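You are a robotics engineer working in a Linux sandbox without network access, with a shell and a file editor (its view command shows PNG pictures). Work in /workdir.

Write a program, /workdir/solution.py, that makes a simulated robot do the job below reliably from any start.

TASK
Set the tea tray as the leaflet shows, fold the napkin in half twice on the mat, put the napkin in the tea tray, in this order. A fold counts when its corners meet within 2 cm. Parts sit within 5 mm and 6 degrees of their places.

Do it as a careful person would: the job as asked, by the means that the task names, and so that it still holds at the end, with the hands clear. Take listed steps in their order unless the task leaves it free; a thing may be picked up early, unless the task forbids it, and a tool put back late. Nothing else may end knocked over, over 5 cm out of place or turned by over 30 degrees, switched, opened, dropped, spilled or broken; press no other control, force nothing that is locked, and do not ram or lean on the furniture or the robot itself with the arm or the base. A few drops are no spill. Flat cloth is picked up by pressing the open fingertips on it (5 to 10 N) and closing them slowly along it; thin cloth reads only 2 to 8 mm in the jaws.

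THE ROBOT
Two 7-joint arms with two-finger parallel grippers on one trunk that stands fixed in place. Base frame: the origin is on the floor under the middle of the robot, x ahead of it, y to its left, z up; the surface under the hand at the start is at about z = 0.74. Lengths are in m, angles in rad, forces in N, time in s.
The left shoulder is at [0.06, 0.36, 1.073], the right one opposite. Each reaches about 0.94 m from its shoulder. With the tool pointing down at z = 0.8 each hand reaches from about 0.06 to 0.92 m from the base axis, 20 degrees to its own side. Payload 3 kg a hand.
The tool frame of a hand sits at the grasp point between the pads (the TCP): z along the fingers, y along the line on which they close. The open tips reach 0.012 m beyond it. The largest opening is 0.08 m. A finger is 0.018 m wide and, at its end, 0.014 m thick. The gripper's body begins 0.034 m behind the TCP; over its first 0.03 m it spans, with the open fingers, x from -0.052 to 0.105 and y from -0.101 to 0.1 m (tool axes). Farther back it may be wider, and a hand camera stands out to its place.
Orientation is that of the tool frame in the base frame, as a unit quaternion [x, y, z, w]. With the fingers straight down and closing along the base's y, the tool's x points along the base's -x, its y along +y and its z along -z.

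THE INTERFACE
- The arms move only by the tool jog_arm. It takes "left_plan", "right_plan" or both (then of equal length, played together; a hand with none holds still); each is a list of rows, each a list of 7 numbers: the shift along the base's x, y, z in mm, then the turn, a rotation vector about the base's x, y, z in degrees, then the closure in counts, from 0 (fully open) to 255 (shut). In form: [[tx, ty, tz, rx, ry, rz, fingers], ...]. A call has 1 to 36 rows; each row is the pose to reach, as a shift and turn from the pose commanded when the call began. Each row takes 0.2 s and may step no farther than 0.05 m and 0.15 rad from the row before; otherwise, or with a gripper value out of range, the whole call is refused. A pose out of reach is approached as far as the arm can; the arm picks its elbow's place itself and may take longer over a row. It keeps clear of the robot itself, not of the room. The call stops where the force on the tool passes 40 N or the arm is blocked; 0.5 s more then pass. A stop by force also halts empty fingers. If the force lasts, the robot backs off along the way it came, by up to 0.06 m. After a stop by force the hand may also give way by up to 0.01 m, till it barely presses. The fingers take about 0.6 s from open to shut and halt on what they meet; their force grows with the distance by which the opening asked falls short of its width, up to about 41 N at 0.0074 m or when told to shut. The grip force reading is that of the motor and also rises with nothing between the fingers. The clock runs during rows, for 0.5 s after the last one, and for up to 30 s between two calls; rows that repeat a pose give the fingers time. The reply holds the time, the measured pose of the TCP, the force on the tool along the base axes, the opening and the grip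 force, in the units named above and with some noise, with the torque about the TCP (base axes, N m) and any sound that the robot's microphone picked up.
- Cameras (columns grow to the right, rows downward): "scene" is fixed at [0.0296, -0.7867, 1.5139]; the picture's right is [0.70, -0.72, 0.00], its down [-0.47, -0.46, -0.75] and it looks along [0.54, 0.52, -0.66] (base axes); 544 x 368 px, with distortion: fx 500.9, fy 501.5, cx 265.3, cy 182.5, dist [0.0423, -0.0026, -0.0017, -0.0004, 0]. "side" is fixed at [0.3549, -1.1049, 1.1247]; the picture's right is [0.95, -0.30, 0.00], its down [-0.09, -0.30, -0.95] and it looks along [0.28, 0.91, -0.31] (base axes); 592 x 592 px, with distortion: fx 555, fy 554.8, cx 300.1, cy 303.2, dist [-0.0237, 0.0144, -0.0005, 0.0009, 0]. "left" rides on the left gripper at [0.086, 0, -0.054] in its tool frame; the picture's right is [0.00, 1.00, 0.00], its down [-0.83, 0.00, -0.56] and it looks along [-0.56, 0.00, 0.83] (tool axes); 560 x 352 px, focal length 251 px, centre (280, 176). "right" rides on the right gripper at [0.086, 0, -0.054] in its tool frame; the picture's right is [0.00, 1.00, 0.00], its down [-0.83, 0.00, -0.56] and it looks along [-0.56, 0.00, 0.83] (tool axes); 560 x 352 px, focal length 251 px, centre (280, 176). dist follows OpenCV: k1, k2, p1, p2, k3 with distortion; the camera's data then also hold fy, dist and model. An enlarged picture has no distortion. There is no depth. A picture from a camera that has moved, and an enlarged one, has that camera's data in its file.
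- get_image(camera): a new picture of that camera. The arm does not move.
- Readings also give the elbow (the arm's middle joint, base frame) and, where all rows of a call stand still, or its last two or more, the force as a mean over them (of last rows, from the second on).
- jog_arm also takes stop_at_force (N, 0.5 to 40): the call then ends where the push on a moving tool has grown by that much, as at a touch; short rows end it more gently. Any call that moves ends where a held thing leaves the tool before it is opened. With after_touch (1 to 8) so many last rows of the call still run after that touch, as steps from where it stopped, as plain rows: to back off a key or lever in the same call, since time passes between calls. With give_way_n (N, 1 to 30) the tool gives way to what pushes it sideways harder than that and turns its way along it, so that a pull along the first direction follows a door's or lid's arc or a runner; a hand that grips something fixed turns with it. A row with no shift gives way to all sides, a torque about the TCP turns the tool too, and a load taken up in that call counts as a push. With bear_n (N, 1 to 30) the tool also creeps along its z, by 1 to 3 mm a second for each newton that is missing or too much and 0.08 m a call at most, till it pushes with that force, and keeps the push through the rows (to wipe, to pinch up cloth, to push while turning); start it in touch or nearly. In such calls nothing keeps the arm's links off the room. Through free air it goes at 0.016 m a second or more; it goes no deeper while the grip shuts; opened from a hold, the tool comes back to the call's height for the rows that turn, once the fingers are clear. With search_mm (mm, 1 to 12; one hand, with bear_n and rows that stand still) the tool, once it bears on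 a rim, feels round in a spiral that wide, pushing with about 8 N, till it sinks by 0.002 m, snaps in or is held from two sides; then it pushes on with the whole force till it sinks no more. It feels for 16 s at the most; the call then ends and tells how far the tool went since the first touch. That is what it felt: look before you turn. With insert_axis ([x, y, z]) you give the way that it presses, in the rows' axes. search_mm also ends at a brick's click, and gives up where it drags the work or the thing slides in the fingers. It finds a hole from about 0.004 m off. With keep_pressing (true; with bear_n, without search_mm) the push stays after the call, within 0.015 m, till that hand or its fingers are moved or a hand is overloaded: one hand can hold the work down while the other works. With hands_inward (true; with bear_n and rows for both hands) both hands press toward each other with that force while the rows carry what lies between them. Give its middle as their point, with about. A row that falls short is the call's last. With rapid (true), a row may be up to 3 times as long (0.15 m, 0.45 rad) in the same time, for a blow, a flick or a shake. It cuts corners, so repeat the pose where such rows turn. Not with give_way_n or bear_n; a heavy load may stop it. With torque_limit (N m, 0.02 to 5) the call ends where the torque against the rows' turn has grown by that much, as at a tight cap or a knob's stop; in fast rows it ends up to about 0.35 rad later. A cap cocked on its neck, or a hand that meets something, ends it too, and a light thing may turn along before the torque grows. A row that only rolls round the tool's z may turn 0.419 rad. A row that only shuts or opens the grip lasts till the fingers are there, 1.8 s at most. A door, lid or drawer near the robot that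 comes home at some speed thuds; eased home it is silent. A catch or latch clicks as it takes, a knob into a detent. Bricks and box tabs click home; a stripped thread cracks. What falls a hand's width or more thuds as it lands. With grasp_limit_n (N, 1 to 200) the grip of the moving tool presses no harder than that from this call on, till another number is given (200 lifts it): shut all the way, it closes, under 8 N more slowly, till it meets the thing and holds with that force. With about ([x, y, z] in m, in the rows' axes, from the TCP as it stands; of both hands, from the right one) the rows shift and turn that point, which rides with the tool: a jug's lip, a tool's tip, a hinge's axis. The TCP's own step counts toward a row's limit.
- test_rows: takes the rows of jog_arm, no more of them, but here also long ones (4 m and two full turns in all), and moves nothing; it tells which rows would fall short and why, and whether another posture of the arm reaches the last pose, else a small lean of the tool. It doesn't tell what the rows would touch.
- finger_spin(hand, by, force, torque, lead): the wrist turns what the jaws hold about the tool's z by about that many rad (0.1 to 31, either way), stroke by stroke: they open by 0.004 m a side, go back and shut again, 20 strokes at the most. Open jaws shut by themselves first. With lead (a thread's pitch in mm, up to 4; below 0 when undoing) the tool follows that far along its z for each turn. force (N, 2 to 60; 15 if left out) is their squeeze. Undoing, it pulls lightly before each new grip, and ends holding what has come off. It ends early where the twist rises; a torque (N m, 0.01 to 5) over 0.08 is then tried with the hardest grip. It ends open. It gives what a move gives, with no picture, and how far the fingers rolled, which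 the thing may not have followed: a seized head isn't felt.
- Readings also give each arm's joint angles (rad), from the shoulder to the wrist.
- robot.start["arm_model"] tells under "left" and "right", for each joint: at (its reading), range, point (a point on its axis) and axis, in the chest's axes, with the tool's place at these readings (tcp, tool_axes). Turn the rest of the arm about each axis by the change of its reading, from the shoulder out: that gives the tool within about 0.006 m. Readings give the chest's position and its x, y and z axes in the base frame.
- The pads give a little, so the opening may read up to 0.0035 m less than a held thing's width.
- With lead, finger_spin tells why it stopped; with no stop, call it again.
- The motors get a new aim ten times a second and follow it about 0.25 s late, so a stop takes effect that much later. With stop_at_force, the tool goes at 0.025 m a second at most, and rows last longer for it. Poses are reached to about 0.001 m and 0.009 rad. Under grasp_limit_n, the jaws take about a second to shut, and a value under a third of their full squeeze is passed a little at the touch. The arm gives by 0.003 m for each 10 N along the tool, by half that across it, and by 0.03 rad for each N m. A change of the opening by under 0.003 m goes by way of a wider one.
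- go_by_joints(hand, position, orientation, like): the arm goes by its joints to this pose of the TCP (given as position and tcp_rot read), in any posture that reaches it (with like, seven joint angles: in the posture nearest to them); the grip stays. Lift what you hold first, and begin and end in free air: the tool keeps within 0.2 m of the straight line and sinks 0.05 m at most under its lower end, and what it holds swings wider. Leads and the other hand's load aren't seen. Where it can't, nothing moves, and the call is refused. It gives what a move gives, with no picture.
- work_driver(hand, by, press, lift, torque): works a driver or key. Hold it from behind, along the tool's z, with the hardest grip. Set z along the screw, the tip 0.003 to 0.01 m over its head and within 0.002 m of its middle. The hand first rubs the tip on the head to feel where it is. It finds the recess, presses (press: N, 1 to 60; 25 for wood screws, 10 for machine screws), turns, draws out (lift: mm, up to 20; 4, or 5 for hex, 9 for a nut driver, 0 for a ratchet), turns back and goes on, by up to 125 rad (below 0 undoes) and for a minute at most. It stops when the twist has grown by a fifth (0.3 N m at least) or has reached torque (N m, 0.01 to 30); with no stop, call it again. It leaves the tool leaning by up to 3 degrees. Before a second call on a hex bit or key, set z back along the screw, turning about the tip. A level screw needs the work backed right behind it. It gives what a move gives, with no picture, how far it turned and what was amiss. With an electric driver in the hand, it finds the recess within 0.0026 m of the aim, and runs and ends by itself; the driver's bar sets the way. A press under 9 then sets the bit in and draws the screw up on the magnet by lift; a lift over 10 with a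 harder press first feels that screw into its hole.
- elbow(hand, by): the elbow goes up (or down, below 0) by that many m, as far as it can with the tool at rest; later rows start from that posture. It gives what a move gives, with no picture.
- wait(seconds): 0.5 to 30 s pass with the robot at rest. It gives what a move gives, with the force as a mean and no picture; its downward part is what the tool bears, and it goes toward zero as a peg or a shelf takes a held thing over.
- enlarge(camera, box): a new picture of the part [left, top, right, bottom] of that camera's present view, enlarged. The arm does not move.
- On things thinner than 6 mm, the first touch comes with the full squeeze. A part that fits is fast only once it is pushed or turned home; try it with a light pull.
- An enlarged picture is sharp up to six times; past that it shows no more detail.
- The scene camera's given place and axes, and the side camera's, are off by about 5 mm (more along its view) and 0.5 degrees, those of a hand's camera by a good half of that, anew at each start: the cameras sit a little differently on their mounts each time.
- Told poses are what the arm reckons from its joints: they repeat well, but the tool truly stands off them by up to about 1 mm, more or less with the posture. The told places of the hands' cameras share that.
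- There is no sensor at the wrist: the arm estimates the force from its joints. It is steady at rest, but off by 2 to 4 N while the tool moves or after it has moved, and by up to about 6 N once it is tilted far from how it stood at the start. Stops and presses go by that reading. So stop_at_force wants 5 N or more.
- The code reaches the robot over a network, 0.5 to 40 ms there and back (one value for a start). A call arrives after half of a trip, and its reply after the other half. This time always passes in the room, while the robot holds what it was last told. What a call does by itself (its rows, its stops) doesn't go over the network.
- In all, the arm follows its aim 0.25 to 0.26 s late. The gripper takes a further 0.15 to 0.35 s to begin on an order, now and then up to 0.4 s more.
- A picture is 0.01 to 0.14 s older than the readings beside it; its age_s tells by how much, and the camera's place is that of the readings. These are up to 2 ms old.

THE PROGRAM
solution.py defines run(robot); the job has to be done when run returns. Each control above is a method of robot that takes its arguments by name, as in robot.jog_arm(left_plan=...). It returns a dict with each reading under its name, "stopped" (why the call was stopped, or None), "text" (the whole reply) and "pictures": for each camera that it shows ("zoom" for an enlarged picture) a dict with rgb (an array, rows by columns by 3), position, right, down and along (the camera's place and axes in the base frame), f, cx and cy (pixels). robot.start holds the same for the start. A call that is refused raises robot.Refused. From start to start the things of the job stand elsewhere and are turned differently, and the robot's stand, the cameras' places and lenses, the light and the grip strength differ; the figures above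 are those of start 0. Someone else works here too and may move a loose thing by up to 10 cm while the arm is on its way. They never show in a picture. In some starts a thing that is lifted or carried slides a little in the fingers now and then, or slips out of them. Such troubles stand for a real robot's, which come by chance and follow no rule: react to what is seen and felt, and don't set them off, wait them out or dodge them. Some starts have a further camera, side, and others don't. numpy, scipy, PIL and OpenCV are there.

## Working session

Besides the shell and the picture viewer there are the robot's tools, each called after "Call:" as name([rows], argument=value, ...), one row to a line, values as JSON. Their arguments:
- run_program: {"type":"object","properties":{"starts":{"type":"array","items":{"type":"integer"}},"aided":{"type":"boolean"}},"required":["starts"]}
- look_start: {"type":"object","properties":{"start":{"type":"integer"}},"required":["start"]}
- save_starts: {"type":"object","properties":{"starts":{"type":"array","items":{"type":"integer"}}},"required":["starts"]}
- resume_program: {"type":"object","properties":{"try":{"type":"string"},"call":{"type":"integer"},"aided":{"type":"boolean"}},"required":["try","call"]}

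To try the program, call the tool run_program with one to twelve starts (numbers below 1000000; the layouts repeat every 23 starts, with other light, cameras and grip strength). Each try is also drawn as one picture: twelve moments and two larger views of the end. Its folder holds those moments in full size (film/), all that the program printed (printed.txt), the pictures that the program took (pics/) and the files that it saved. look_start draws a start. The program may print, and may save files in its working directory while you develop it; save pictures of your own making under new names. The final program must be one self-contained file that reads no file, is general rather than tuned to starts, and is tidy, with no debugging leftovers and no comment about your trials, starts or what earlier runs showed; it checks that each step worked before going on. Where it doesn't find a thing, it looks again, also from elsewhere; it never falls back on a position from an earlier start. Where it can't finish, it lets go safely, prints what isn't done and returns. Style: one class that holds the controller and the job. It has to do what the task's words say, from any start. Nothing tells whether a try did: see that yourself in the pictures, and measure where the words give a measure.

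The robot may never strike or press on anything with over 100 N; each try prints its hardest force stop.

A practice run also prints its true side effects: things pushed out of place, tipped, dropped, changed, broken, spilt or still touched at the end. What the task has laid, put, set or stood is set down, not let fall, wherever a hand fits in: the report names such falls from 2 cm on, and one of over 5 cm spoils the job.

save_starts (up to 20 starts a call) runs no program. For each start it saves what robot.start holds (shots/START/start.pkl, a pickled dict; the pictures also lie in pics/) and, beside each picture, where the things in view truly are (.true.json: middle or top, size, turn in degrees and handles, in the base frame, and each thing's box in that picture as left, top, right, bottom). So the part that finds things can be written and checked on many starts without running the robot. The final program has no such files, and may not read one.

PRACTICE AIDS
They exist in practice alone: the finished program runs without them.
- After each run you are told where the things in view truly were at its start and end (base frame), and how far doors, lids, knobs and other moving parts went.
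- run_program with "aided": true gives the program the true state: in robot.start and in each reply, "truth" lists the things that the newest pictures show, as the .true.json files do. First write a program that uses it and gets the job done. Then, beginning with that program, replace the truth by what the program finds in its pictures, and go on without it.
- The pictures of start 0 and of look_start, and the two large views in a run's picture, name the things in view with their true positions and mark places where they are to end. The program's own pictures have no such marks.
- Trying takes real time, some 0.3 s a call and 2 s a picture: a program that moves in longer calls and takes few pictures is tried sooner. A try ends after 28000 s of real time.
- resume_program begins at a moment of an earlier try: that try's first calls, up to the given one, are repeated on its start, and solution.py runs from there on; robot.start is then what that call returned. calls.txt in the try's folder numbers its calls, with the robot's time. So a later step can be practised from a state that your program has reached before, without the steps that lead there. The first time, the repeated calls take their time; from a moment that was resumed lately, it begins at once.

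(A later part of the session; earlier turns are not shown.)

```bash
cd /workdir; cat src/5_tins.py
```

```text
    # ---------------------------------------------------------------- setting the tray

    def set_tray(self):
        for _ in range(3):
            for name in PARTS:
                self.seat(name)
            if self.tray_is_set():
                return
        raise RuntimeError("the parts do not stay in their pockets")

    def seated(self, name):
        return name in self.parts and length(self.parts[name][:2] - self.pocket(name)) < 0.0055

    def tray_is_set(self):
        """Looks at the tray, from more sides if need be; a part that doesn't show in its pocket counts as lost."""
        unseen = set(PARTS)
        for shift in ((0.05, 0), (0.1, 0.09), (0.1, -0.09)):
            picture = self.look_at_tray(shift)
            unseen = {name for name in unseen if not self.find_part(picture, name, self.pocket(name), 0.006)}
            if not unseen:
                return True
        self.parts = {name: foot for name, foot in self.parts.items() if name not in unseen}
        return False

    def seat(self, name):
        """Brings one part into its pocket, by way of a free spot if the hand at the tray can't reach it."""
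        for attempt in range(12):
            if name not in self.parts:
                self.search(attempt)
            elif self.seated(name):
                return
            else:
                hand, target = self.tray_hand, at_height(self.pocket(name), TRAY_FLOOR_Z)
                room, hold, grip = self.plan_carry(hand, name, target)
                far = length(self.parts[name][:2] - SHOULDER[hand][:2]) > 0.74
                if room < 0.003 or (far and abs(hold[1]) > 15) or self.parts[name][1] * SIDE[hand] < -0.26:
                    target = self.relay_spot(name)
                    options = [(*self.plan_carry(side, name, target), side) for side in HANDS
                               if self.parts[name][1] * SIDE[side] > -0.26]
                    room, hold, grip, hand = max(options, key=lambda option: option[0])
                if room < -0.008:
                    del self.parts[name]
                elif self.pick(hand, name, grip):
                    self.put(hand, name, hold, target)
        raise RuntimeError(f"the {name} is not in its pocket")

    def search(self, attempt=0):
        """Looks over the whole table again for the tray and the loose parts, from another side at each attempt."""
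        pictures, yaw = [], (0, -35, 35)[attempt % 3]
        for ahead, lean in ((0.46, -14), (0.6, 0)):
            self.travel({hand: pose((ahead, 0.29 * SIDE[hand]), 1.17, yaw * SIDE[hand], (lean, 0)) for hand in HANDS})
            pictures += [self.picture(hand) for hand in HANDS]
        self.find_loose_things(pictures)

    def look_at_tray(self, shift=(0.0, 0.0)):
        """Finds the tray anew, looking at a point that is shifted from its middle; returns the picture."""
        for attempt in range(3):
            target = self.tray[:2] + shift @ axes(self.tray[2])
            picture = self.view([self.tray_hand], target, self.outline(self.tray, TRAY_HALF, 4)[0], 0.44, enlarged=False)
            score, place = self.fit_tray(picture, self.tray, 0.006, 2)
            if score > 0.5:
                self.place_tray(place)
            if score > 0.5 or self.find_tray([picture]):
                return picture
            self.search(attempt)
        raise RuntimeError("the tray was not found")

    def grips(self, hand, name, foot, depths, tilts, spare):
        """Grips on the part standing at `foot`, by depth, tilt and yaw, and the room that each leaves."""
        radius, height, _ = PARTS[name]
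        depth, tilt, yaw = np.meshgrid(depths, tilts, np.arange(-210, 211, 7.5), indexing="ij")
        poses = pose(foot, foot[2] + height - depth, yaw, tilt[..., None] * unit(yaw), min(80, 2000 * radius + spare))
        room = np.minimum(self.slack({hand: poses}, [name]), self.slack({hand: shifted(poses, z=0.06)}, [name]))
        palm = 0.031 - depth * np.cos(np.radians(tilt)) - radius * abs(np.sin(np.radians(tilt)))
        return poses, np.where(palm > 0.002, np.minimum(room, 0.02), -1)

    def plan_carry(self, hand, name, target):
        """The hold (depth, tilt) that suits both where the part stands and the target, its room, and the grip."""
        depths, tilts = vec(0.012, 0.016, 0.02), np.arange(-40, 41, 5.0)
        poses, here = self.grips(hand, name, self.parts[name], depths, tilts, 20)
        _, there = self.grips(hand, name, target, depths, tilts, 12)
        yaws = poses[0, 0, :, 3]
        room = np.minimum(here[..., None], there[..., None, :])
        worth = (room + 0.15 * (here[..., None] + there[..., None, :]) + 0.5 * depths[:, None, None, None]
                 - 0.0002 * abs(tilts + 2)[:, None, None]
                 - 1.5e-5 * (abs(yaws[:, None] - yaws) + abs(yaws[:, None] - self.aim[hand][3])))
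        best = np.unravel_index(np.argmax(worth), worth.shape)
        return room[best], (depths[best[0]], tilts[best[1]]), poses[best[:3]]

    def relay_spot(self, name):
        """A free and level spot that both hands reach."""
        radius, height, _ = PARTS[name]
        spots = self.plane(self.table.mean(0), (self.table[1] - self.table[0]) / 2 - 0.06, 0.02, TABLE_Z).reshape(-1, 3)
        spots = spots[abs(spots[:, 1]) < 0.23]
        mat_edge = (abs((spots[:, :2] - self.mat[:2]) @ axes(self.mat[2]).T) - self.mat_half).max(1)
        free = self.room(spots + UP * 0.02, [name]) - radius - 0.025
        if len(self.napkin):
            free = np.minimum(free, length(spots[:, None, :2] - self.napkin).min(1) - radius - 0.025)
        keep = (abs(mat_edge) > radius + 0.006) & (free > -0.015) & (length(spots - self.parts[name]) > 0.04)
        spots, free = spots[keep], free[keep]
        if not len(spots):
            raise RuntimeError("there is no free spot on the table")
        yaws = np.arange(-180, 181, 30)
        poses = pose(spots[:, None], TABLE_Z + height - 0.016, yaws)
        reach = [self.slack({hand: poses}, [name]).max(1) for hand in HANDS]
        far = np.max([length(spots[:, :2] - SHOULDER[hand][:2]) for hand in HANDS], 0)
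        worth = np.minimum(free, 0.025) + np.minimum(np.min(reach, 0), 0.02) - 0.03 * abs(far - 0.62)
        spot = spots[np.argmax(worth)]
        return at_height(spot, self.ground(spot[:2]))

    def sight(self, hand, grip, above, z, angle):
        """A pose above the grip from which the camera sees the place under it, at height z, at that angle to the tool."""
        high, tilt = shifted(grip, z=above), grip[4:6] @ unit(grip[3])
        eye = self.turn(high).apply(CAMERA_PLACE)
        ahead = -eye[:2] @ unit(grip[3]) - (high[2] + eye[2] - z) * np.tan(np.radians(angle + tilt))
        shares = np.linspace(0, 1, 9)
        options = shifted(high, shares[:, None] * ahead * unit(grip[3]))
        return self.within_reach(hand, options[np.argmax(np.minimum(self.slack({hand: options}), 0.008) + 0.01 * shares)])

    def pick(self, hand, name, grip):
        """Looks at the part from above it, takes it and lifts it; tells whether the hand has it."""
        (radius, height, _), expected = PARTS[name], self.parts[name]
        goals = {hand: self.sight(hand, grip, 0.1, expected[2] + height, 16)}
        if length(self.aim[OTHER[hand]][:2] - grip[:2]) < 0.3:
            goals[OTHER[hand]] = self.rest(OTHER[hand])
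        self.travel(goals, low=0.86)
        found = self.find_part(self.picture(hand), name, expected)
        if not found:
            del self.parts[name]
            return False
        self.parts[name], moved = found[1], found[1] - expected
        if length(moved) > 0.008:
            return False
        grip = shifted(grip, moved, moved[2])
        if self.move({hand: [shifted(grip, z=0.075), shifted(grip, z=0.04)]}, 0.12) or self.move({hand: [grip]}, 0.05):
            self.rise([hand])
            return False
        self.set_fingers({hand: 0}, grasp_limit_n=22)
        if abs(self.width(hand) - 2 * radius) > 0.007:
            self.set_fingers({hand: 80})
            self.rise([hand])
            return False
        self.load[hand] = name
        self.move({hand: [shifted(self.aim[hand], z=0.025)]}, 0.05)
        return self.still_holds(hand)

    def still_holds(self, hand):
        """Tells whether the hand still has its part; if not, the part counts as lost."""
        name = self.load[hand]
        if abs(self.width(hand) - 2 * PARTS[name][0]) < 0.007:
            return True
        self.load[hand] = None
        self.parts.pop(name, None)
        self.rise([hand], 0.05)
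        self.set_fingers({hand: 80})
        return False

    def hold_over(self, hand, name, hold, target):
        """The pose in which the held part stands on the target."""
        poses, room = self.grips(hand, name, target, *hold, 12)
        return shifted(poses.reshape(-1, 7)[np.argmax(room - 1.5e-5 * abs(poses[..., 3] - self.aim[hand][3]))], opening=0)

    def carry(self, hand, goal, hold):
        """Takes the held part to the goal over the other parts; tells whether the hand still has it."""
        goals = {hand: goal}
        if length(self.aim[OTHER[hand]][:2] - goal[:2]) < 0.35:
            goals[OTHER[hand]] = self.rest(OTHER[hand])
        self.travel(goals, 0.18, 0.83 + PARTS[self.load[hand]][1] - hold[0])
        return self.still_holds(hand)

    def put(self, hand, name, hold, target):
        """Sets the held part down at the target, which is its pocket or a free spot."""
        if target[2] == TRAY_FLOOR_Z:
            if self.insert(hand, name, hold):
                return self.release(hand, name, at_height(self.pocket(name), TRAY_FLOOR_Z))
            target = self.relay_spot(name) if self.load[hand] else None
        if self.load[hand]:
            down = self.hold_over(hand, name, hold, target)
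            if self.carry(hand, shifted(down, z=0.09), hold):
                if not self.move({hand: [shifted(down, z=0.025)]}, 0.09):
                    self.touch(hand, down[2] - 0.006)
                if self.still_holds(hand):
                    self.release(hand, name, target)
        return None

    def insert(self, hand, name, hold):
        """Lowers the held part into its pocket, feeling round for it if it lands on the rim; tells whether it is in."""
        for _ in range(3):
            down = self.hold_over(hand, name, hold, at_height(self.pocket(name), TRAY_FLOOR_Z))
            if not self.carry(hand, self.sight(hand, down, 0.13, POCKET_RIM_Z, 12), hold):
                return False
            score, place = self.fit_tray(self.picture(hand), self.tray, 0.006, 2)
            if score < 0.5:
                self.look_at_tray()
                continue
            self.place_tray(place)
            down = self.hold_over(hand, name, hold, at_height(self.pocket(name), TRAY_FLOOR_Z))
            if not self.carry(hand, shifted(down, z=0.085), hold):
                return False
            if not self.move({hand: [shifted(down, z=0.03)]}, 0.06):
                self.touch(hand, down[2] - 0.004)
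                met = self.aim[hand][2]
                if 0.007 < met - down[2] < 0.028:
                    self.play({hand: np.array([self.aim[hand]] * 4)}, bear_n=7, search_mm=4, insert_axis=[0, 0, -1])
                if self.aim[hand][2] < max(down[2] + 0.007, met - 0.01):
                    return self.still_holds(hand)
            self.rise([hand])
            if not self.still_holds(hand):
                return False
        return False

    def release(self, hand, name, foot):
        """Lets go of the part, rises and sees that it stayed; one that clings to a finger is pressed off."""
        radius, height, _ = PARTS[name]
        self.set_fingers({hand: 2000 * radius + 12})
        down = self.aim[hand]
        self.load[hand], self.parts[name] = None, foot
        for _ in range(3):
            self.rise([hand], 0.075)
            picture = self.picture(hand)
            if self.find_part(picture, name, foot, 0.008):
                return
            between = self.plane(self.aim[hand], (0.008, 0.008), 0.004, self.aim[hand][2] - 0.015) - at_height(radius * unit(down[3]), 0)
            if not np.nanmean(self.sample(dict(picture, clear=picture["clear"] | True), self.part_pixels(picture, name)[0], between)) > 0.8:
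                break
            self.move({hand: [shifted(down, z=0.02)]}, 0.05)
            self.touch(hand, down[2] - 0.009, 22)
        if foot[2] != TRAY_FLOOR_Z:
            del self.parts[name]
```

```bash
cd /workdir; wc -l src/*.py dev/*.py; cat src/1_head.py
```

```text
   146 src/1_head.py
   216 src/2_motion.py
   127 src/3_see.py
   275 src/4_survey.py
   229 src/5_tins.py
   125 src/6_cloth_see.py
   140 src/7_cloth.py
   199 src/7_fold.py
     7 src/8_run.py
   162 dev/base.py
    39 dev/c1.py
    58 dev/cal.py
  1464 dev/clean.py
    10 dev/crn.py
    35 dev/f0.py
    29 dev/f1.py
    21 dev/f2.py
    57 dev/k0.py
    16 dev/looks.py
    16 dev/mont.py
    17 dev/off.py
    15 dev/oldp.py
    29 dev/pv.py
    12 dev/rv.py
    16 dev/t0.py
     5 dev/t1.py
    16 dev/t10.py
    22 dev/t11.py
     8 dev/t12.py
    11 dev/t13.py
     4 dev/t14.py
    12 dev/t15.py
    17 dev/t16.py
     9 dev/t17.py
     7 dev/t18.py
    21 dev/t2.py
    19 dev/t3.py
    26 dev/t4.py
    17 dev/t5.py
    17 dev/t6.py
    10 dev/t7.py
    10 dev/t8.py
    14 dev/t9.py
    21 dev/t_survey.py
    49 dev/tail.py
    22 dev/u.py
    17 dev/x1.py
     7 dev/x2.py
     7 dev/x3.py
    23 dev/x4.py
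    25 dev/x5.py
  3876 total
"""Sets the tea tray, folds the napkin in half twice on the mat and lays it in the tray.

A pose is [x, y, z, yaw, lean x, lean y, opening] in metres, degrees and millimetres. The yaw points
away from the hand's camera, the fingers close across it, and the lean is the way they point.
Colours are log ratios (red/green, blue/green, brightness) measured against the table's wood.
"""
import itertools

import cv2
import numpy as np
from scipy import ndimage, optimize, signal
from scipy.spatial.transform import Rotation

HANDS = ("left", "right")
SIDE = {"left": 1, "right": -1}
OTHER = {"left": "right", "right": "left"}
UP = np.array([0.0, 0.0, 1.0])

SHOULDER = {hand: np.array([0.06, 0.36 * SIDE[hand], 1.073]) for hand in HANDS}
UPPER_ARM, FOREARM, TOOL_LENGTH, WRIST_OFFSET = 0.3266, 0.3928, 0.207, 0.088
CAMERA_PLACE = np.array([0.086, 0.0, -0.054])
CAMERA_AXES = np.array([[0, 1, 0], [-0.826, 0, -0.563], [-0.563, 0, 0.826]]).T
# Balls (x, y, z, radius) in tool axes that stand for one shut finger and for the rest of the hand.
FINGER_BALLS = np.array([[0, 0.007, 0.003, 0.010], [0, 0.014, -0.010, 0.012],
                         [0, 0.024, -0.022, 0.015], [0, 0.038, -0.038, 0.018]])
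HAND_BALLS = np.array([[0, y, -0.066, 0.032] for y in (-0.07, -0.035, 0, 0.035, 0.07)]
                      + [[-0.03, 0, -0.056, 0.022], [0.082, 0, -0.059, 0.025], [0.05, 0, -0.075, 0.03],
                         [0, 0, -0.13, 0.06], [0, 0, -0.19, 0.055], [0, 0, -0.245, 0.05]])
FINGERS = 2 * len(FINGER_BALLS)

TABLE_Z, MAT_Z, TRAY_FLOOR_Z, POCKET_RIM_Z, TRAY_RIM_Z = 0.740, 0.743, 0.746, 0.760, 0.762
LEAFLET_TOP_Z, LEAFLET_DEPTH, LEAFLET_SLOPE = 1.005, 0.195, np.radians(29)
MAT_HALF, TRAY_HALF = np.array([0.185, 0.25]), np.array([0.15, 0.14])
COMPARTMENT, COMPARTMENT_HALF = np.array([-0.038, 0.0]), np.array([0.105, 0.133])
NAPKIN, PLAID, CLOTH_Z, CELL = 0.33, 0.033, 0.745, 0.0015
MAT_COLOUR, PAPER_COLOUR = np.array([-0.28, 0.38]), np.array([-0.12, 0.22])
# The parts in the leaflet's order: radius, height and the pocket's place in the tray.
PARTS = {"tea caddy": (0.0275, 0.073, (0.107, 0.0986)),
         "sugar tin": (0.0255, 0.055, (0.107, 0.0335)),
         "milk powder tin": (0.0235, 0.051, (0.107, -0.0304)),
         "enamel cup": (0.0295, 0.062, (0.107, -0.0968))}
PART_COLOURS = dict(zip(PARTS, np.array([[-0.9, -0.1], [0.08, -1.4], [-0.12, 0.22], [1.1, 0.05]])))

# The ways to lift the napkin and lay it down, each in a frame whose x is the way that it is drawn.
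# holds: y and yaw of the hands; way: their x and height; covers: the cloth's x range and half width;
# then: the next way, with its grips (x, y, yaw); sweep: the fingers close toward the inner one.
PINCH_Z, TILTS = 0.758, (0, 11, 22, -12, -24, -32)
LAY = dict(opening=46, sweep=False, tilts=(TILTS, TILTS), flips=(0, 180), exact=True, press=False, leave=0.0, speed=0.08)
ROUGH = dict(LAY, exact=False, speed=0.15)
LAYS = {
    "rope": dict(ROUGH, holds=((0, 180),), way=((-0.43, 1.19), (-0.34, 1.08), (-0.04, 0.79), (0, 0.77)),
                 covers=(-0.43, 0.03, 0.07), then=("triangle", (0, 0, 180), (-0.39, 0, 0))),
    "triangle": dict(ROUGH, holds=((0.185, -90), (-0.185, 90)), way=((-0.27, 1.01), (-0.2, 0.94), (0, 0.77)),
                     covers=(-0.22, 0.01, 0.21), then=("sheet", (-0.19, 0, 0), (0, 0.185, -90))),
    "sheet": dict(ROUGH, holds=((0.125, -135), (-0.125, 135)), way=((-0.345, 1.08), (-0.29, 1.03), (-0.24, 0.99), (0, 0.77)),
                  press=True, covers=(-0.29, 0.03, 0.165), then=("first", (-0.13, 0.143, -90), (-0.13, -0.143, 90))),
    "first": dict(LAY, holds=((0.142, -90), (-0.142, 90)), way=((-0.2, 0.93), (-0.12, 0.87), (0, 0.765)), opening=44,
                  covers=(-0.16, 0.01, 0.165), then=("second", (0, 0, 180), (-0.153, 0, 0))),
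    "second": dict(LAY, holds=((0.0765, -90), (-0.0765, 90)), way=((-0.24, 0.94), (-0.18, 0.89), (-0.05, 0.785), (0, 0.77)),
                   covers=(-0.16, 0.01, 0.085), then=("carry", (-0.015, 0, 90)), opening=44, leave=0.012, speed=0.07,
                   tilts=((12, 4, -4, -12, 20), (21, 16)), flips=(0,)),
    "carry": dict(LAY, holds=((0, 90),), way=((-0.2, 0.99), (-0.2, 0.925), (-0.14, 0.875), (-0.04, 0.79), (0, 0.768)),
                  covers=(-0.145, 0.025, 0.085), then=None, opening=36, sweep=True, leave=0.018, speed=0.07),
}


def vec(*values):
    return np.array(values, float)


def length(v):
    return np.linalg.norm(v, axis=-1)


def normed(v):
    return v / np.maximum(length(v), 1e-9)[..., None]


def unit(degrees):
    return np.stack([np.cos(np.radians(degrees)), np.sin(np.radians(degrees))], -1)


def heading(v):
    return np.degrees(np.arctan2(v[..., 1], v[..., 0]))


def wrap(value, centre=0.0, period=360.0):
    return (value - centre + period / 2) % period - period / 2 + centre


def axes(degrees):
    """Rows: the direction at that angle and the one a quarter turn to its left."""
    return np.array([unit(degrees), unit(degrees + 90)])


def at_height(xy, z):
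    xy = np.asarray(xy, float)
    return np.concatenate([xy[..., :2], np.broadcast_to(z, xy.shape[:-1])[..., None]], -1)


def pose(xy, z, yaw=0.0, lean=(0.0, 0.0), opening=80.0):
    """One pose, or an array of them where the arguments are arrays."""
    xy, lean = np.asarray(xy, float), np.asarray(lean, float)
    return np.stack(np.broadcast_arrays(xy[..., 0], xy[..., 1], z, yaw, lean[..., 0], lean[..., 1], opening), -1)


def shifted(poses, xy=(0.0, 0.0), z=0.0, opening=None):
    result = poses + pose(xy, z, opening=0.0)
    if opening is not None:
        result[..., 6] = opening
    return result


def placed(frames, local):
    """Places (x, y, yaw) that are given in the frames (x, y, yaw), in the base frame."""
    frames, local = np.asarray(frames, float), np.asarray(local, float)
    xy = frames[..., :2] + local[..., :1] * unit(frames[..., 2]) + local[..., 1:2] * unit(frames[..., 2] + 90)
    return at_height(xy, frames[..., 2] + local[..., 2])


def pick_along(values, index):
    """From the last axis but one of the values, the entries that the index names."""
    return np.take_along_axis(values, index[..., None, None], -2)[..., 0, :]


def grid(*ranges):
    """Every combination of the given values, as one flat array for each of them."""
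    return [g.ravel() for g in np.meshgrid(*ranges, indexing="ij")]


class TeaTrayJob:
    """The controller of both arms and their cameras, and the job that they do."""

    def __init__(self, robot):
        self.robot = robot
        self.now = dict(robot.start)
        self.aim = {hand: pose((0, 0), 0) for hand in HANDS}
        self.load = {hand: None for hand in HANDS}
        self.mount = {hand: np.zeros(6) for hand in HANDS}
        self.wood = {}
        self.table = self.mat = self.mat_half = self.leaflet = self.tray = self.wall = self.tray_hand = None
        self.parts = {}
        self.napkin = np.zeros((0, 2))
        for hand in HANDS:
            self.aim[hand] = self.measured(hand)
```

```bash
cd /workdir; cat src/2_motion.py src/3_see.py
```

```text
    # ---------------------------------------------------------------- moving

    def call(self, control, **arguments):
        reply = getattr(self.robot, control)(**arguments)
        self.now.update(reply)
        return reply

    @staticmethod
    def tilt(poses):
        return Rotation.from_rotvec(np.stack([poses[..., 5], -poses[..., 4], 0 * poses[..., 4]], -1), degrees=True)

    def turn(self, poses):
        spin = Rotation.from_rotvec(poses[..., 3, None] * UP, degrees=True)
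        return self.tilt(poses) * spin * Rotation.from_quat([0, 1, 0, 0])

    def measured(self, hand):
        x, _, z = Rotation.from_quat(self.now[hand + "_tcp_rot"]).as_matrix().T
        place = self.now[hand + "_position"]
        result = pose(place, place[2], 0, normed(z[:2]) * np.degrees(np.arccos(min(1, -z[2]))), self.aim[hand][6])
        result[3] = wrap(heading(-self.tilt(result).inv().apply(x)), self.aim[hand][3])
        return result

    def width(self, hand):
        return self.now[hand + "_gripper_width"]

    @staticmethod
    def rows(start, ways, speed, spin=36.0):
        """Cuts the ways of the hands into rows of 0.2 s; all hands pass their n-th pose together."""
        keys = {hand: np.array([start[hand], *way]) for hand, way in ways.items()}
        steps = np.diff(list(keys.values()), axis=1)
        lasts = np.maximum(length(steps[..., :3]) / speed, length(steps[..., 3:6]) / spin).max(0)
        times = np.r_[0, np.cumsum(np.maximum(lasts, 0.1))]
        count = int(np.ceil(times[-1] / 0.2))
        moments = np.arange(1, count + 1) / count * times[-1]
        return {hand: np.array([np.interp(moments, times, column) for column in key.T]).T for hand, key in keys.items()}

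    def play(self, rows, **options):
        """Plays rows of poses; returns why they were stopped, or None."""
        count = len(next(iter(rows.values())))
        for first in range(0, count, 36):
            plans = {}
            for hand, poses in rows.items():
                poses = poses[first:first + 36]
                step = poses[0] - self.measured(hand)
                if length(step[:3]) > 0.049 or length(step[3:6]) > 8.4:
                    self.aim.update({hand: self.measured(hand) for hand in rows})
                    return "the arm fell short"
                turns = self.turn(poses) * Rotation.from_quat(self.now[hand + "_tcp_rot"]).inv()
                plans[hand + "_plan"] = np.c_[1000 * (poses[:, :3] - self.now[hand + "_position"]),
                                              turns.as_rotvec(degrees=True),
                                              np.round(255 * (1 - np.clip(poses[:, 6], 0, 80) / 80))].tolist()
                self.aim[hand] = poses[-1].copy()
            stopped = self.call("jog_arm", **plans, **options)["stopped"]
            for hand in rows:
                actual = self.measured(hand)
                miss = actual - self.aim[hand]
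                if stopped or "bear_n" in options or length(miss[:3]) > 0.004 or length(miss[3:6]) > 1.2:
                    self.aim[hand] = actual
            if stopped:
                return stopped
        return None

    def move(self, ways, speed=0.21, **options):
        return self.play(self.rows(self.aim, ways, speed), **options)

    def set_fingers(self, openings, **options):
        self.play({hand: np.array([shifted(self.measured(hand), opening=opening)] * 2)
                   for hand, opening in openings.items()}, **options)

    def touch(self, hand, lowest, force=6.0):
        """Lowers the hand till it meets something; tells whether it did."""
        goal = shifted(self.aim[hand], z=lowest - self.aim[hand][2])
        return bool(self.move({hand: [goal]}, 0.018, stop_at_force=force))

    def rise(self, hands, by=0.08):
        self.move({hand: [self.within_reach(hand, shifted(self.aim[hand], z=by))] for hand in hands}, 0.12)

    # ---------------------------------------------------------------- keeping clear

    def arm(self, hand, poses):
        """The arm at each of the poses: centres and radii of its balls, and how far its joints are from their ends."""
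        tool = self.turn(poses).as_matrix()
        local = np.tile(np.r_[FINGER_BALLS, FINGER_BALLS, HAND_BALLS], (len(poses), 1, 1))
        local[:, :FINGERS, 1] += np.maximum(poses[:, 6:] / 2000, PARTS[self.load[hand]][0] if self.load[hand] else 0)
        local[:, :FINGERS // 2, 1] *= -1
        centres = poses[:, None, :3] + local[..., :3] @ tool.transpose(0, 2, 1)

        along = tool[:, :, 2]
        flange = poses[:, :3] - TOOL_LENGTH * along
        forearm = normed((flange - SHOULDER[hand]) * [1, 1, 0])
        for _ in range(3):
            outward = normed(forearm - along * (forearm * along).sum(1, keepdims=True))
            wrist = flange - WRIST_OFFSET * outward
            span = wrist - SHOULDER[hand]
            reach, level = length(span), normed(span * [1, 1, 0])
            opened = np.clip((UPPER_ARM ** 2 + reach ** 2 - FOREARM ** 2) / (2 * UPPER_ARM * reach), -1, 1)
            raised = (np.arcsin(span[:, 2] / reach) + np.arccos(opened))[:, None]
            elbow = SHOULDER[hand] + UPPER_ARM * (level * np.cos(raised) + UP * np.sin(raised))
            slope = np.arctan2((wrist - elbow)[:, 2], ((wrist - elbow) * level).sum(1)) - np.radians(12.1)
            forearm = level * np.cos(slope)[:, None] + UP * np.sin(slope)[:, None]
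        across = np.cross(UP, level)
        links = [elbow + share * (wrist - elbow) + side * half * across for side in (-1, 1)
                 for share, half in ((0, 0.088), (0.33, 0.06), (0.66, 0.035), (1, 0.035))]
        links.append((elbow + SHOULDER[hand]) / 2)

        twist = SIDE[hand] * (poses[:, 3] - heading(self.tilt(poses).inv().apply(outward)))
        bend = np.degrees(np.arccos(np.clip((forearm * along).sum(1), -1, 1)))
        inward = np.degrees(slope - np.arctan2(along[:, 2], (along * level).sum(1)))
        angles = np.minimum.reduce([twist + 203, 113 - twist, bend - 9, inward + 3])
        joints = np.minimum.reduce([0.712 - reach, reach - 0.215, 0.002 * angles])
        radii = np.r_[local[0, :, 3], np.full(len(links), 0.062)]
        return np.concatenate([centres, np.stack(links, 1)], 1), radii, joints

    @staticmethod
    def outside(*distances):
        """Distance from a body, given the distances beyond its faces, which meet at right angles."""
        distances = np.array(np.broadcast_arrays(*distances))
        return np.sqrt((np.maximum(distances, 0) ** 2).sum(0)) + np.minimum(distances.max(0), 0)

    def room(self, points, skip=()):
        """Distance of the points from the wall, the leaflet, the tray and the parts."""
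        gaps = [np.full(points.shape[:-1], 1.0)]
        if self.wall is not None:
            gaps.append(abs(self.wall) - np.sign(self.wall) * points[..., 1])
        if self.leaflet is not None:
            front, side = np.moveaxis((points[..., :2] - self.leaflet[:2]) @ axes(self.leaflet[2]).T, -1, 0)
            face = front * np.cos(LEAFLET_SLOPE) + (points[..., 2] - TABLE_Z) * np.sin(LEAFLET_SLOPE)
            section = np.maximum.reduce([face, -front - LEAFLET_DEPTH, points[..., 2] - LEAFLET_TOP_Z])
            gaps.append(self.outside(section, abs(side) - self.leaflet[3]) - 0.004)
        if self.tray is not None and "tray" not in skip:
            local = (points[..., :2] - self.tray[:2]) @ axes(self.tray[2]).T
            beyond, hollow = abs(local) - TRAY_HALF, (COMPARTMENT_HALF - abs(local - COMPARTMENT)).min(-1)
            gaps.append(np.maximum(self.outside(beyond[..., 0], beyond[..., 1], points[..., 2] - TRAY_RIM_Z), hollow))
        for name, foot in self.parts.items():
            if name not in skip and name not in self.load.values():
                radius, height, _ = PARTS[name]
                gaps.append(self.outside(length(points[..., :2] - foot[:2]) - radius, points[..., 2] - foot[2] - height))
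        return np.min(gaps, 0)

    def slack(self, poses, skip=(), apart=0.0):
        """For poses of one hand or of both, the least room that is left, in metres; below zero they can't be taken."""
        gaps, balls = [], []
        for hand, own in poses.items():
            centres, radii, joints = self.arm(hand, own.reshape(-1, 7))
            floor = (centres[:, FINGERS:, 2] - radii[FINGERS:]).min(1) - MAT_Z
            gaps += [joints, floor + 0.008, (self.room(centres, skip) - radii).min(1)]
            balls.append((centres.astype(np.float32), radii + np.interp(radii, (0.032, 0.05, 0.06, 0.062), (0, 0.015, 0.015, 0.025))))
        if len(balls) == 2:
            (a, a_radii), (b, b_radii) = balls
            squares = (a * a).sum(2)[:, :, None] + (b * b).sum(2)[:, None] - 2 * a @ b.transpose(0, 2, 1)
            gaps.append((np.sqrt(np.maximum(squares, 0)) - a_radii[:, None] - b_radii).min((1, 2)) - apart)
        shape = max((own.shape[:-1] for own in poses.values()), key=np.prod)
        return np.min(np.broadcast_arrays(*gaps), 0).reshape(shape)

    def within_reach(self, hand, wanted):
        """The pose, moved toward the shoulder or away from it as far as the arm needs."""
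        inward = normed(SHOULDER[hand][:2] - wanted[:2])
        steps = np.linspace(-0.12, 0.12, 25)
        options = shifted(wanted, steps[:, None] * inward)
        return options[np.argmax(np.minimum(self.arm(hand, options)[2], 0.008) - 0.1 * abs(steps))]

    def rest(self, hand):
        return pose((0.47, 0.33 * SIDE[hand]), 1.12, -45 * SIDE[hand], opening=self.aim[hand][6])

    def travel(self, goals, speed=0.21, low=0.85, skip=()):
        """Takes the hands to their goals by the quickest clear way, going sideways no lower than `low`."""
        def arch(hand, height, by_rest):
            start, goal = self.aim[hand], goals[hand]
            if length(goal[:2] - start[:2]) < 0.015 and abs(goal[3] - start[3]) < 10 and height == low:
                return [start, (start + goal) / 2, goal, goal]
            ends = [self.within_reach(hand, shifted(end, z=height - end[2])) if end[2] < height else end
                    for end in (start, goal)]
            middle = self.rest(hand) if by_rest else self.within_reach(hand, (ends[0] + ends[1]) / 2)
            return [ends[0], middle, ends[1], goal]

        orders = [[list(goals)]] + ([[[hand], [OTHER[hand]]] for hand in HANDS] if len(goals) == 2 else [])
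        ends = {hand: np.array([self.aim[hand], goals.get(hand, self.aim[hand])]) for hand in HANDS}
        wanted = min(0.02, self.slack(ends, skip).min() - 0.002)
        options = []
        for by_rest, height, order in itertools.product((False, True), (low, 0.92, 1.0, 1.07, 1.15), orders):
            place, least, count = dict(self.aim), 1.0, 0
            stages = [{hand: arch(hand, max(height, low), by_rest) for hand in group} for group in order]
            for ways in stages:
                rows = self.rows(place, ways, 0.1, 25)
                least = min(least, self.slack({**place, **rows}, skip).min())
                count += len(next(iter(rows.values())))
                place.update({hand: way[-1] for hand, way in ways.items()})
            options.append((count + 6000 * max(0, wanted - least), least, stages))
            if least >= wanted:
                break
        _, least, stages = min(options, key=lambda option: option[0])
        if least < min(wanted, 0) - 0.006:
            idle = [hand for hand in HANDS if hand not in goals and self.aim[hand][6] > 0]
            if not idle:
                raise RuntimeError("there is no clear way for the arms")
            return self.travel({**goals, idle[0]: self.rest(idle[0])}, speed, low, skip)
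        for ways in stages:
            stopped = self.move(ways, speed)
            if stopped:
                return stopped
        for hand in goals:
            self.untwist(hand)
        return None

    def untwist(self, hand):
        """Brings the elbow of a raised and empty arm back up where the first and third joints have wound apart."""
        joints = vec(*self.now[hand + "_joint angles"])
        if abs(joints[2]) > 0.4 and self.aim[hand][2] > 1.0 and self.aim[hand][6] > 0:
            like = joints * [0, 1, 0, 1, 0, 1, 1]
            like[0] = np.radians(heading(self.aim[hand] - np.r_[SHOULDER[hand], np.zeros(4)]))
            try:
                self.call("go_by_joints", hand=hand, position=self.now[hand + "_position"],
                          orientation=self.now[hand + "_tcp_rot"], like=like.tolist())
            except self.robot.Refused:
                self.call("elbow", hand=hand, by=0.1)

    # ---------------------------------------------------------------- pictures

    def picture(self, hand, around=None):
        """A picture of that hand's camera, enlarged to the points `around` if there are any."""
        tool = Rotation.from_quat(self.now[hand + "_tcp_rot"]).as_matrix()
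        box = None
        if around is not None:
            nominal = dict(hand=hand, tool=tool, position=self.now[hand + "_position"] + tool @ CAMERA_PLACE,
                           axes=tool @ CAMERA_AXES, f=251.0, centre=vec(280, 176))
            pixels = self.pixels(nominal, np.reshape(around, (-1, 3)))
            box = np.r_[np.maximum(pixels.min(0), 0), np.minimum(pixels.max(0), [560, 352])].astype(int)
        if box is None or min(box[2:] - box[:2]) < 30:
            raw = self.call("get_image", camera=hand)["pictures"][hand]
        else:
            raw = self.call("enlarge", camera=hand, box=box.tolist())["pictures"]["zoom"]
        return self.develop(hand, raw)

    def develop(self, hand, raw):
        rgb = np.asarray(raw["rgb"], np.float32)
        logs = np.log(cv2.GaussianBlur(rgb, (0, 0), 0.9) + 4)
        colour = np.dstack([logs[..., 0] - logs[..., 1], logs[..., 2] - logs[..., 1], logs[..., 1]])
        if hand not in self.wood:
            woody = colour[(abs(colour[..., 0] - 0.18) < 0.16) & (abs(colour[..., 1] + 0.47) < 0.25)]
            self.wood[hand] = np.median(woody[woody[:, 2] > np.percentile(woody[:, 2], 40)], 0)
        picture = dict(hand=hand, tool=Rotation.from_quat(self.now[hand + "_tcp_rot"]).as_matrix(),
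                       position=vec(*raw["position"]), axes=np.array([raw["right"], raw["down"], raw["along"]]).T,
                       f=raw["f"], centre=vec(raw["cx"], raw["cy"]), rgb=rgb, colour=colour - self.wood[hand])
        balls = []
        for side in HANDS:
            place = shifted(self.measured(side), opening=1000 * self.width(side))
            centres, radii, _ = self.arm(side, place[None])
            count = FINGERS if side == hand else None
            balls.append(np.c_[centres[0], np.minimum(1.5 * radii, radii + 0.015)][:count])
            if self.load[side]:
                radius, height, _ = PARTS[self.load[side]]
                balls.append([[*(place[:3] - UP * drop), 1.45 * radius] for drop in (0, height - 0.025)])
        picture["clear"] = ~self.hidden(picture, np.concatenate(balls))
        return picture

    def hidden(self, picture, balls):
        """The pixels that the balls (x, y, z, radius) cover."""
        height, width = picture["rgb"].shape[:2]
        origin, rays = self.rays(picture, np.stack(np.meshgrid(np.arange(2, width, 4), np.arange(2, height, 4)), -1))
        offsets = balls[:, :3] - origin
        depths = normed(rays) @ offsets.T
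        covered = (depths > 0) & (length(offsets) ** 2 - depths ** 2 < balls[:, 3] ** 2)
        return cv2.resize(covered.any(-1).astype(np.uint8), (width, height), interpolation=cv2.INTER_NEAREST) > 0

    def camera(self, picture):
        """The camera's place and axes, corrected for how it sits on its mount."""
        mount, tool = self.mount[picture["hand"]], picture["tool"]
        return picture["position"] + tool @ mount[:3], Rotation.from_rotvec(tool @ mount[3:]).as_matrix() @ picture["axes"]

    def pixels(self, picture, points):
        origin, frame = self.camera(picture)
        local = (points - origin) @ frame
        return local[..., :2] / np.maximum(local[..., 2:], 1e-3) * picture["f"] + picture["centre"]

    def rays(self, picture, pixels):
        origin, frame = self.camera(picture)
        return origin, at_height((pixels - picture["centre"]) / picture["f"], 1.0) @ frame.T

    def on_plane(self, picture, pixels, z):
        origin, rays = self.rays(picture, pixels)
        return origin[:2] + rays[..., :2] * ((z - origin[2]) / np.minimum(rays[..., 2], -1e-3))[..., None]

    def sample(self, picture, layer, points):
        """The layer's values where the points (rows by columns) show; NaN where they are out of sight."""
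        pixels = (self.pixels(picture, points) - 0.5).astype(np.float32)
        values = cv2.remap(layer.astype(np.float32), pixels, None, cv2.INTER_LINEAR, borderMode=cv2.BORDER_REPLICATE)
        values[cv2.remap(picture["clear"].astype(np.uint8), pixels, None, cv2.INTER_NEAREST) == 0] = np.nan
        return values

    @staticmethod
    def plane(centre, half, step, z, angle=0.0):
        """A level grid of points; its first index runs along `angle`."""
        offsets = np.stack(np.meshgrid(*[np.arange(-h, h + step / 2, step) for h in half], indexing="ij"), -1)
        return at_height(centre[:2] + offsets @ axes(angle), z)

    @staticmethod
    def blobs(mask, least=1):
        """The connected parts of a mask, the largest first."""
        count, labels, stats, _ = cv2.connectedComponentsWithStats(mask.astype(np.uint8))
        order = 1 + np.argsort(-stats[1:count, cv2.CC_STAT_AREA])
        return [labels == label for label in order if stats[label, cv2.CC_STAT_AREA] >= least]

    @staticmethod
    def morph(mask, operation, radius):
        disc = cv2.getStructuringElement(cv2.MORPH_ELLIPSE, (2 * int(radius) + 1,) * 2)
        return cv2.morphologyEx(mask.astype(np.uint8), operation, disc) > 0

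    @staticmethod
    def outline(place, half, count=40):
        """Points along the sides of a rectangle at place (x, y, yaw), and their outward normals."""
        frame, along = axes(place[2]), np.linspace(-0.93, 0.93, count)[:, None]
        sides = [(sign * frame[i], half[i], half[1 - i] * frame[1 - i]) for i in (0, 1) for sign in (1, -1)]
        return (np.concatenate([place[:2] + distance * normal + along * side for normal, distance, side in sides]),
                np.repeat([side[0] for side in sides], count, 0))

    def viewpoint(self, hand, target, cover, height, other):
        """A pose from which the hand's camera looks down on the target from about that height and sees the `cover`."""
        yaw, lean, aside = grid(np.arange(-210, 211, 15), (-30, -22, -12, 0), np.linspace(-0.4, 0.4, 9))
        skew = np.degrees(np.arctan(aside)) - 23 - lean
        poses = pose((0, 0), 0, yaw, lean[:, None] * unit(yaw))
        eye, tool = at_height(target[:2] - (aside * height)[:, None] * unit(yaw), TABLE_Z + height), self.turn(poses)
        poses[:, :3] = eye - tool.apply(CAMERA_PLACE)
        local = (cover - eye[:, None]) @ (tool.as_matrix() @ CAMERA_AXES)
        right, down = abs(local[..., 0]) / local[..., 2], local[..., 1] / local[..., 2]
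        unseen = np.maximum.reduce([right - 1.08, abs(down) - 0.68, np.minimum(-down - 0.33, right - 0.3), 0 * down])
        cost = (4 * np.maximum(0.025 - self.slack({hand: poses, OTHER[hand]: other}), 0) + 0.012 * (aside / 0.2) ** 2
                + 0.0001 * (skew ** 2 + abs(yaw - self.aim[hand][3])) + 0.03 * length(poses[:, :3] - self.aim[hand][:3])
                + unseen.max(1))
        return cost.min(), poses[np.argmin(cost)]

    def view(self, hands, target, cover, height, enlarged=True):
        """Looks down on the target and the points round it with the hand that suits best; the other steps aside."""
        options, cover = [], at_height(cover, MAT_Z)
        for hand in hands:
            other = OTHER[hand]
            aside = {other: self.rest(other)} if length(self.aim[other][:2] - target[:2]) < 0.42 else {}
            if aside and length(aside[other][:2] - target[:2]) < 0.42:
                aside[other][2] += 0.08
            cost, goal = self.viewpoint(hand, target, cover, height, aside.get(other, self.aim[other]))
            options.append((cost, hand, {hand: shifted(goal, opening=0 if self.load[hand] else 80), **aside}))
        _, hand, goals = min(options, key=lambda option: option[0])
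        self.travel(goals)
        return self.picture(hand, cover if enlarged else None)
```

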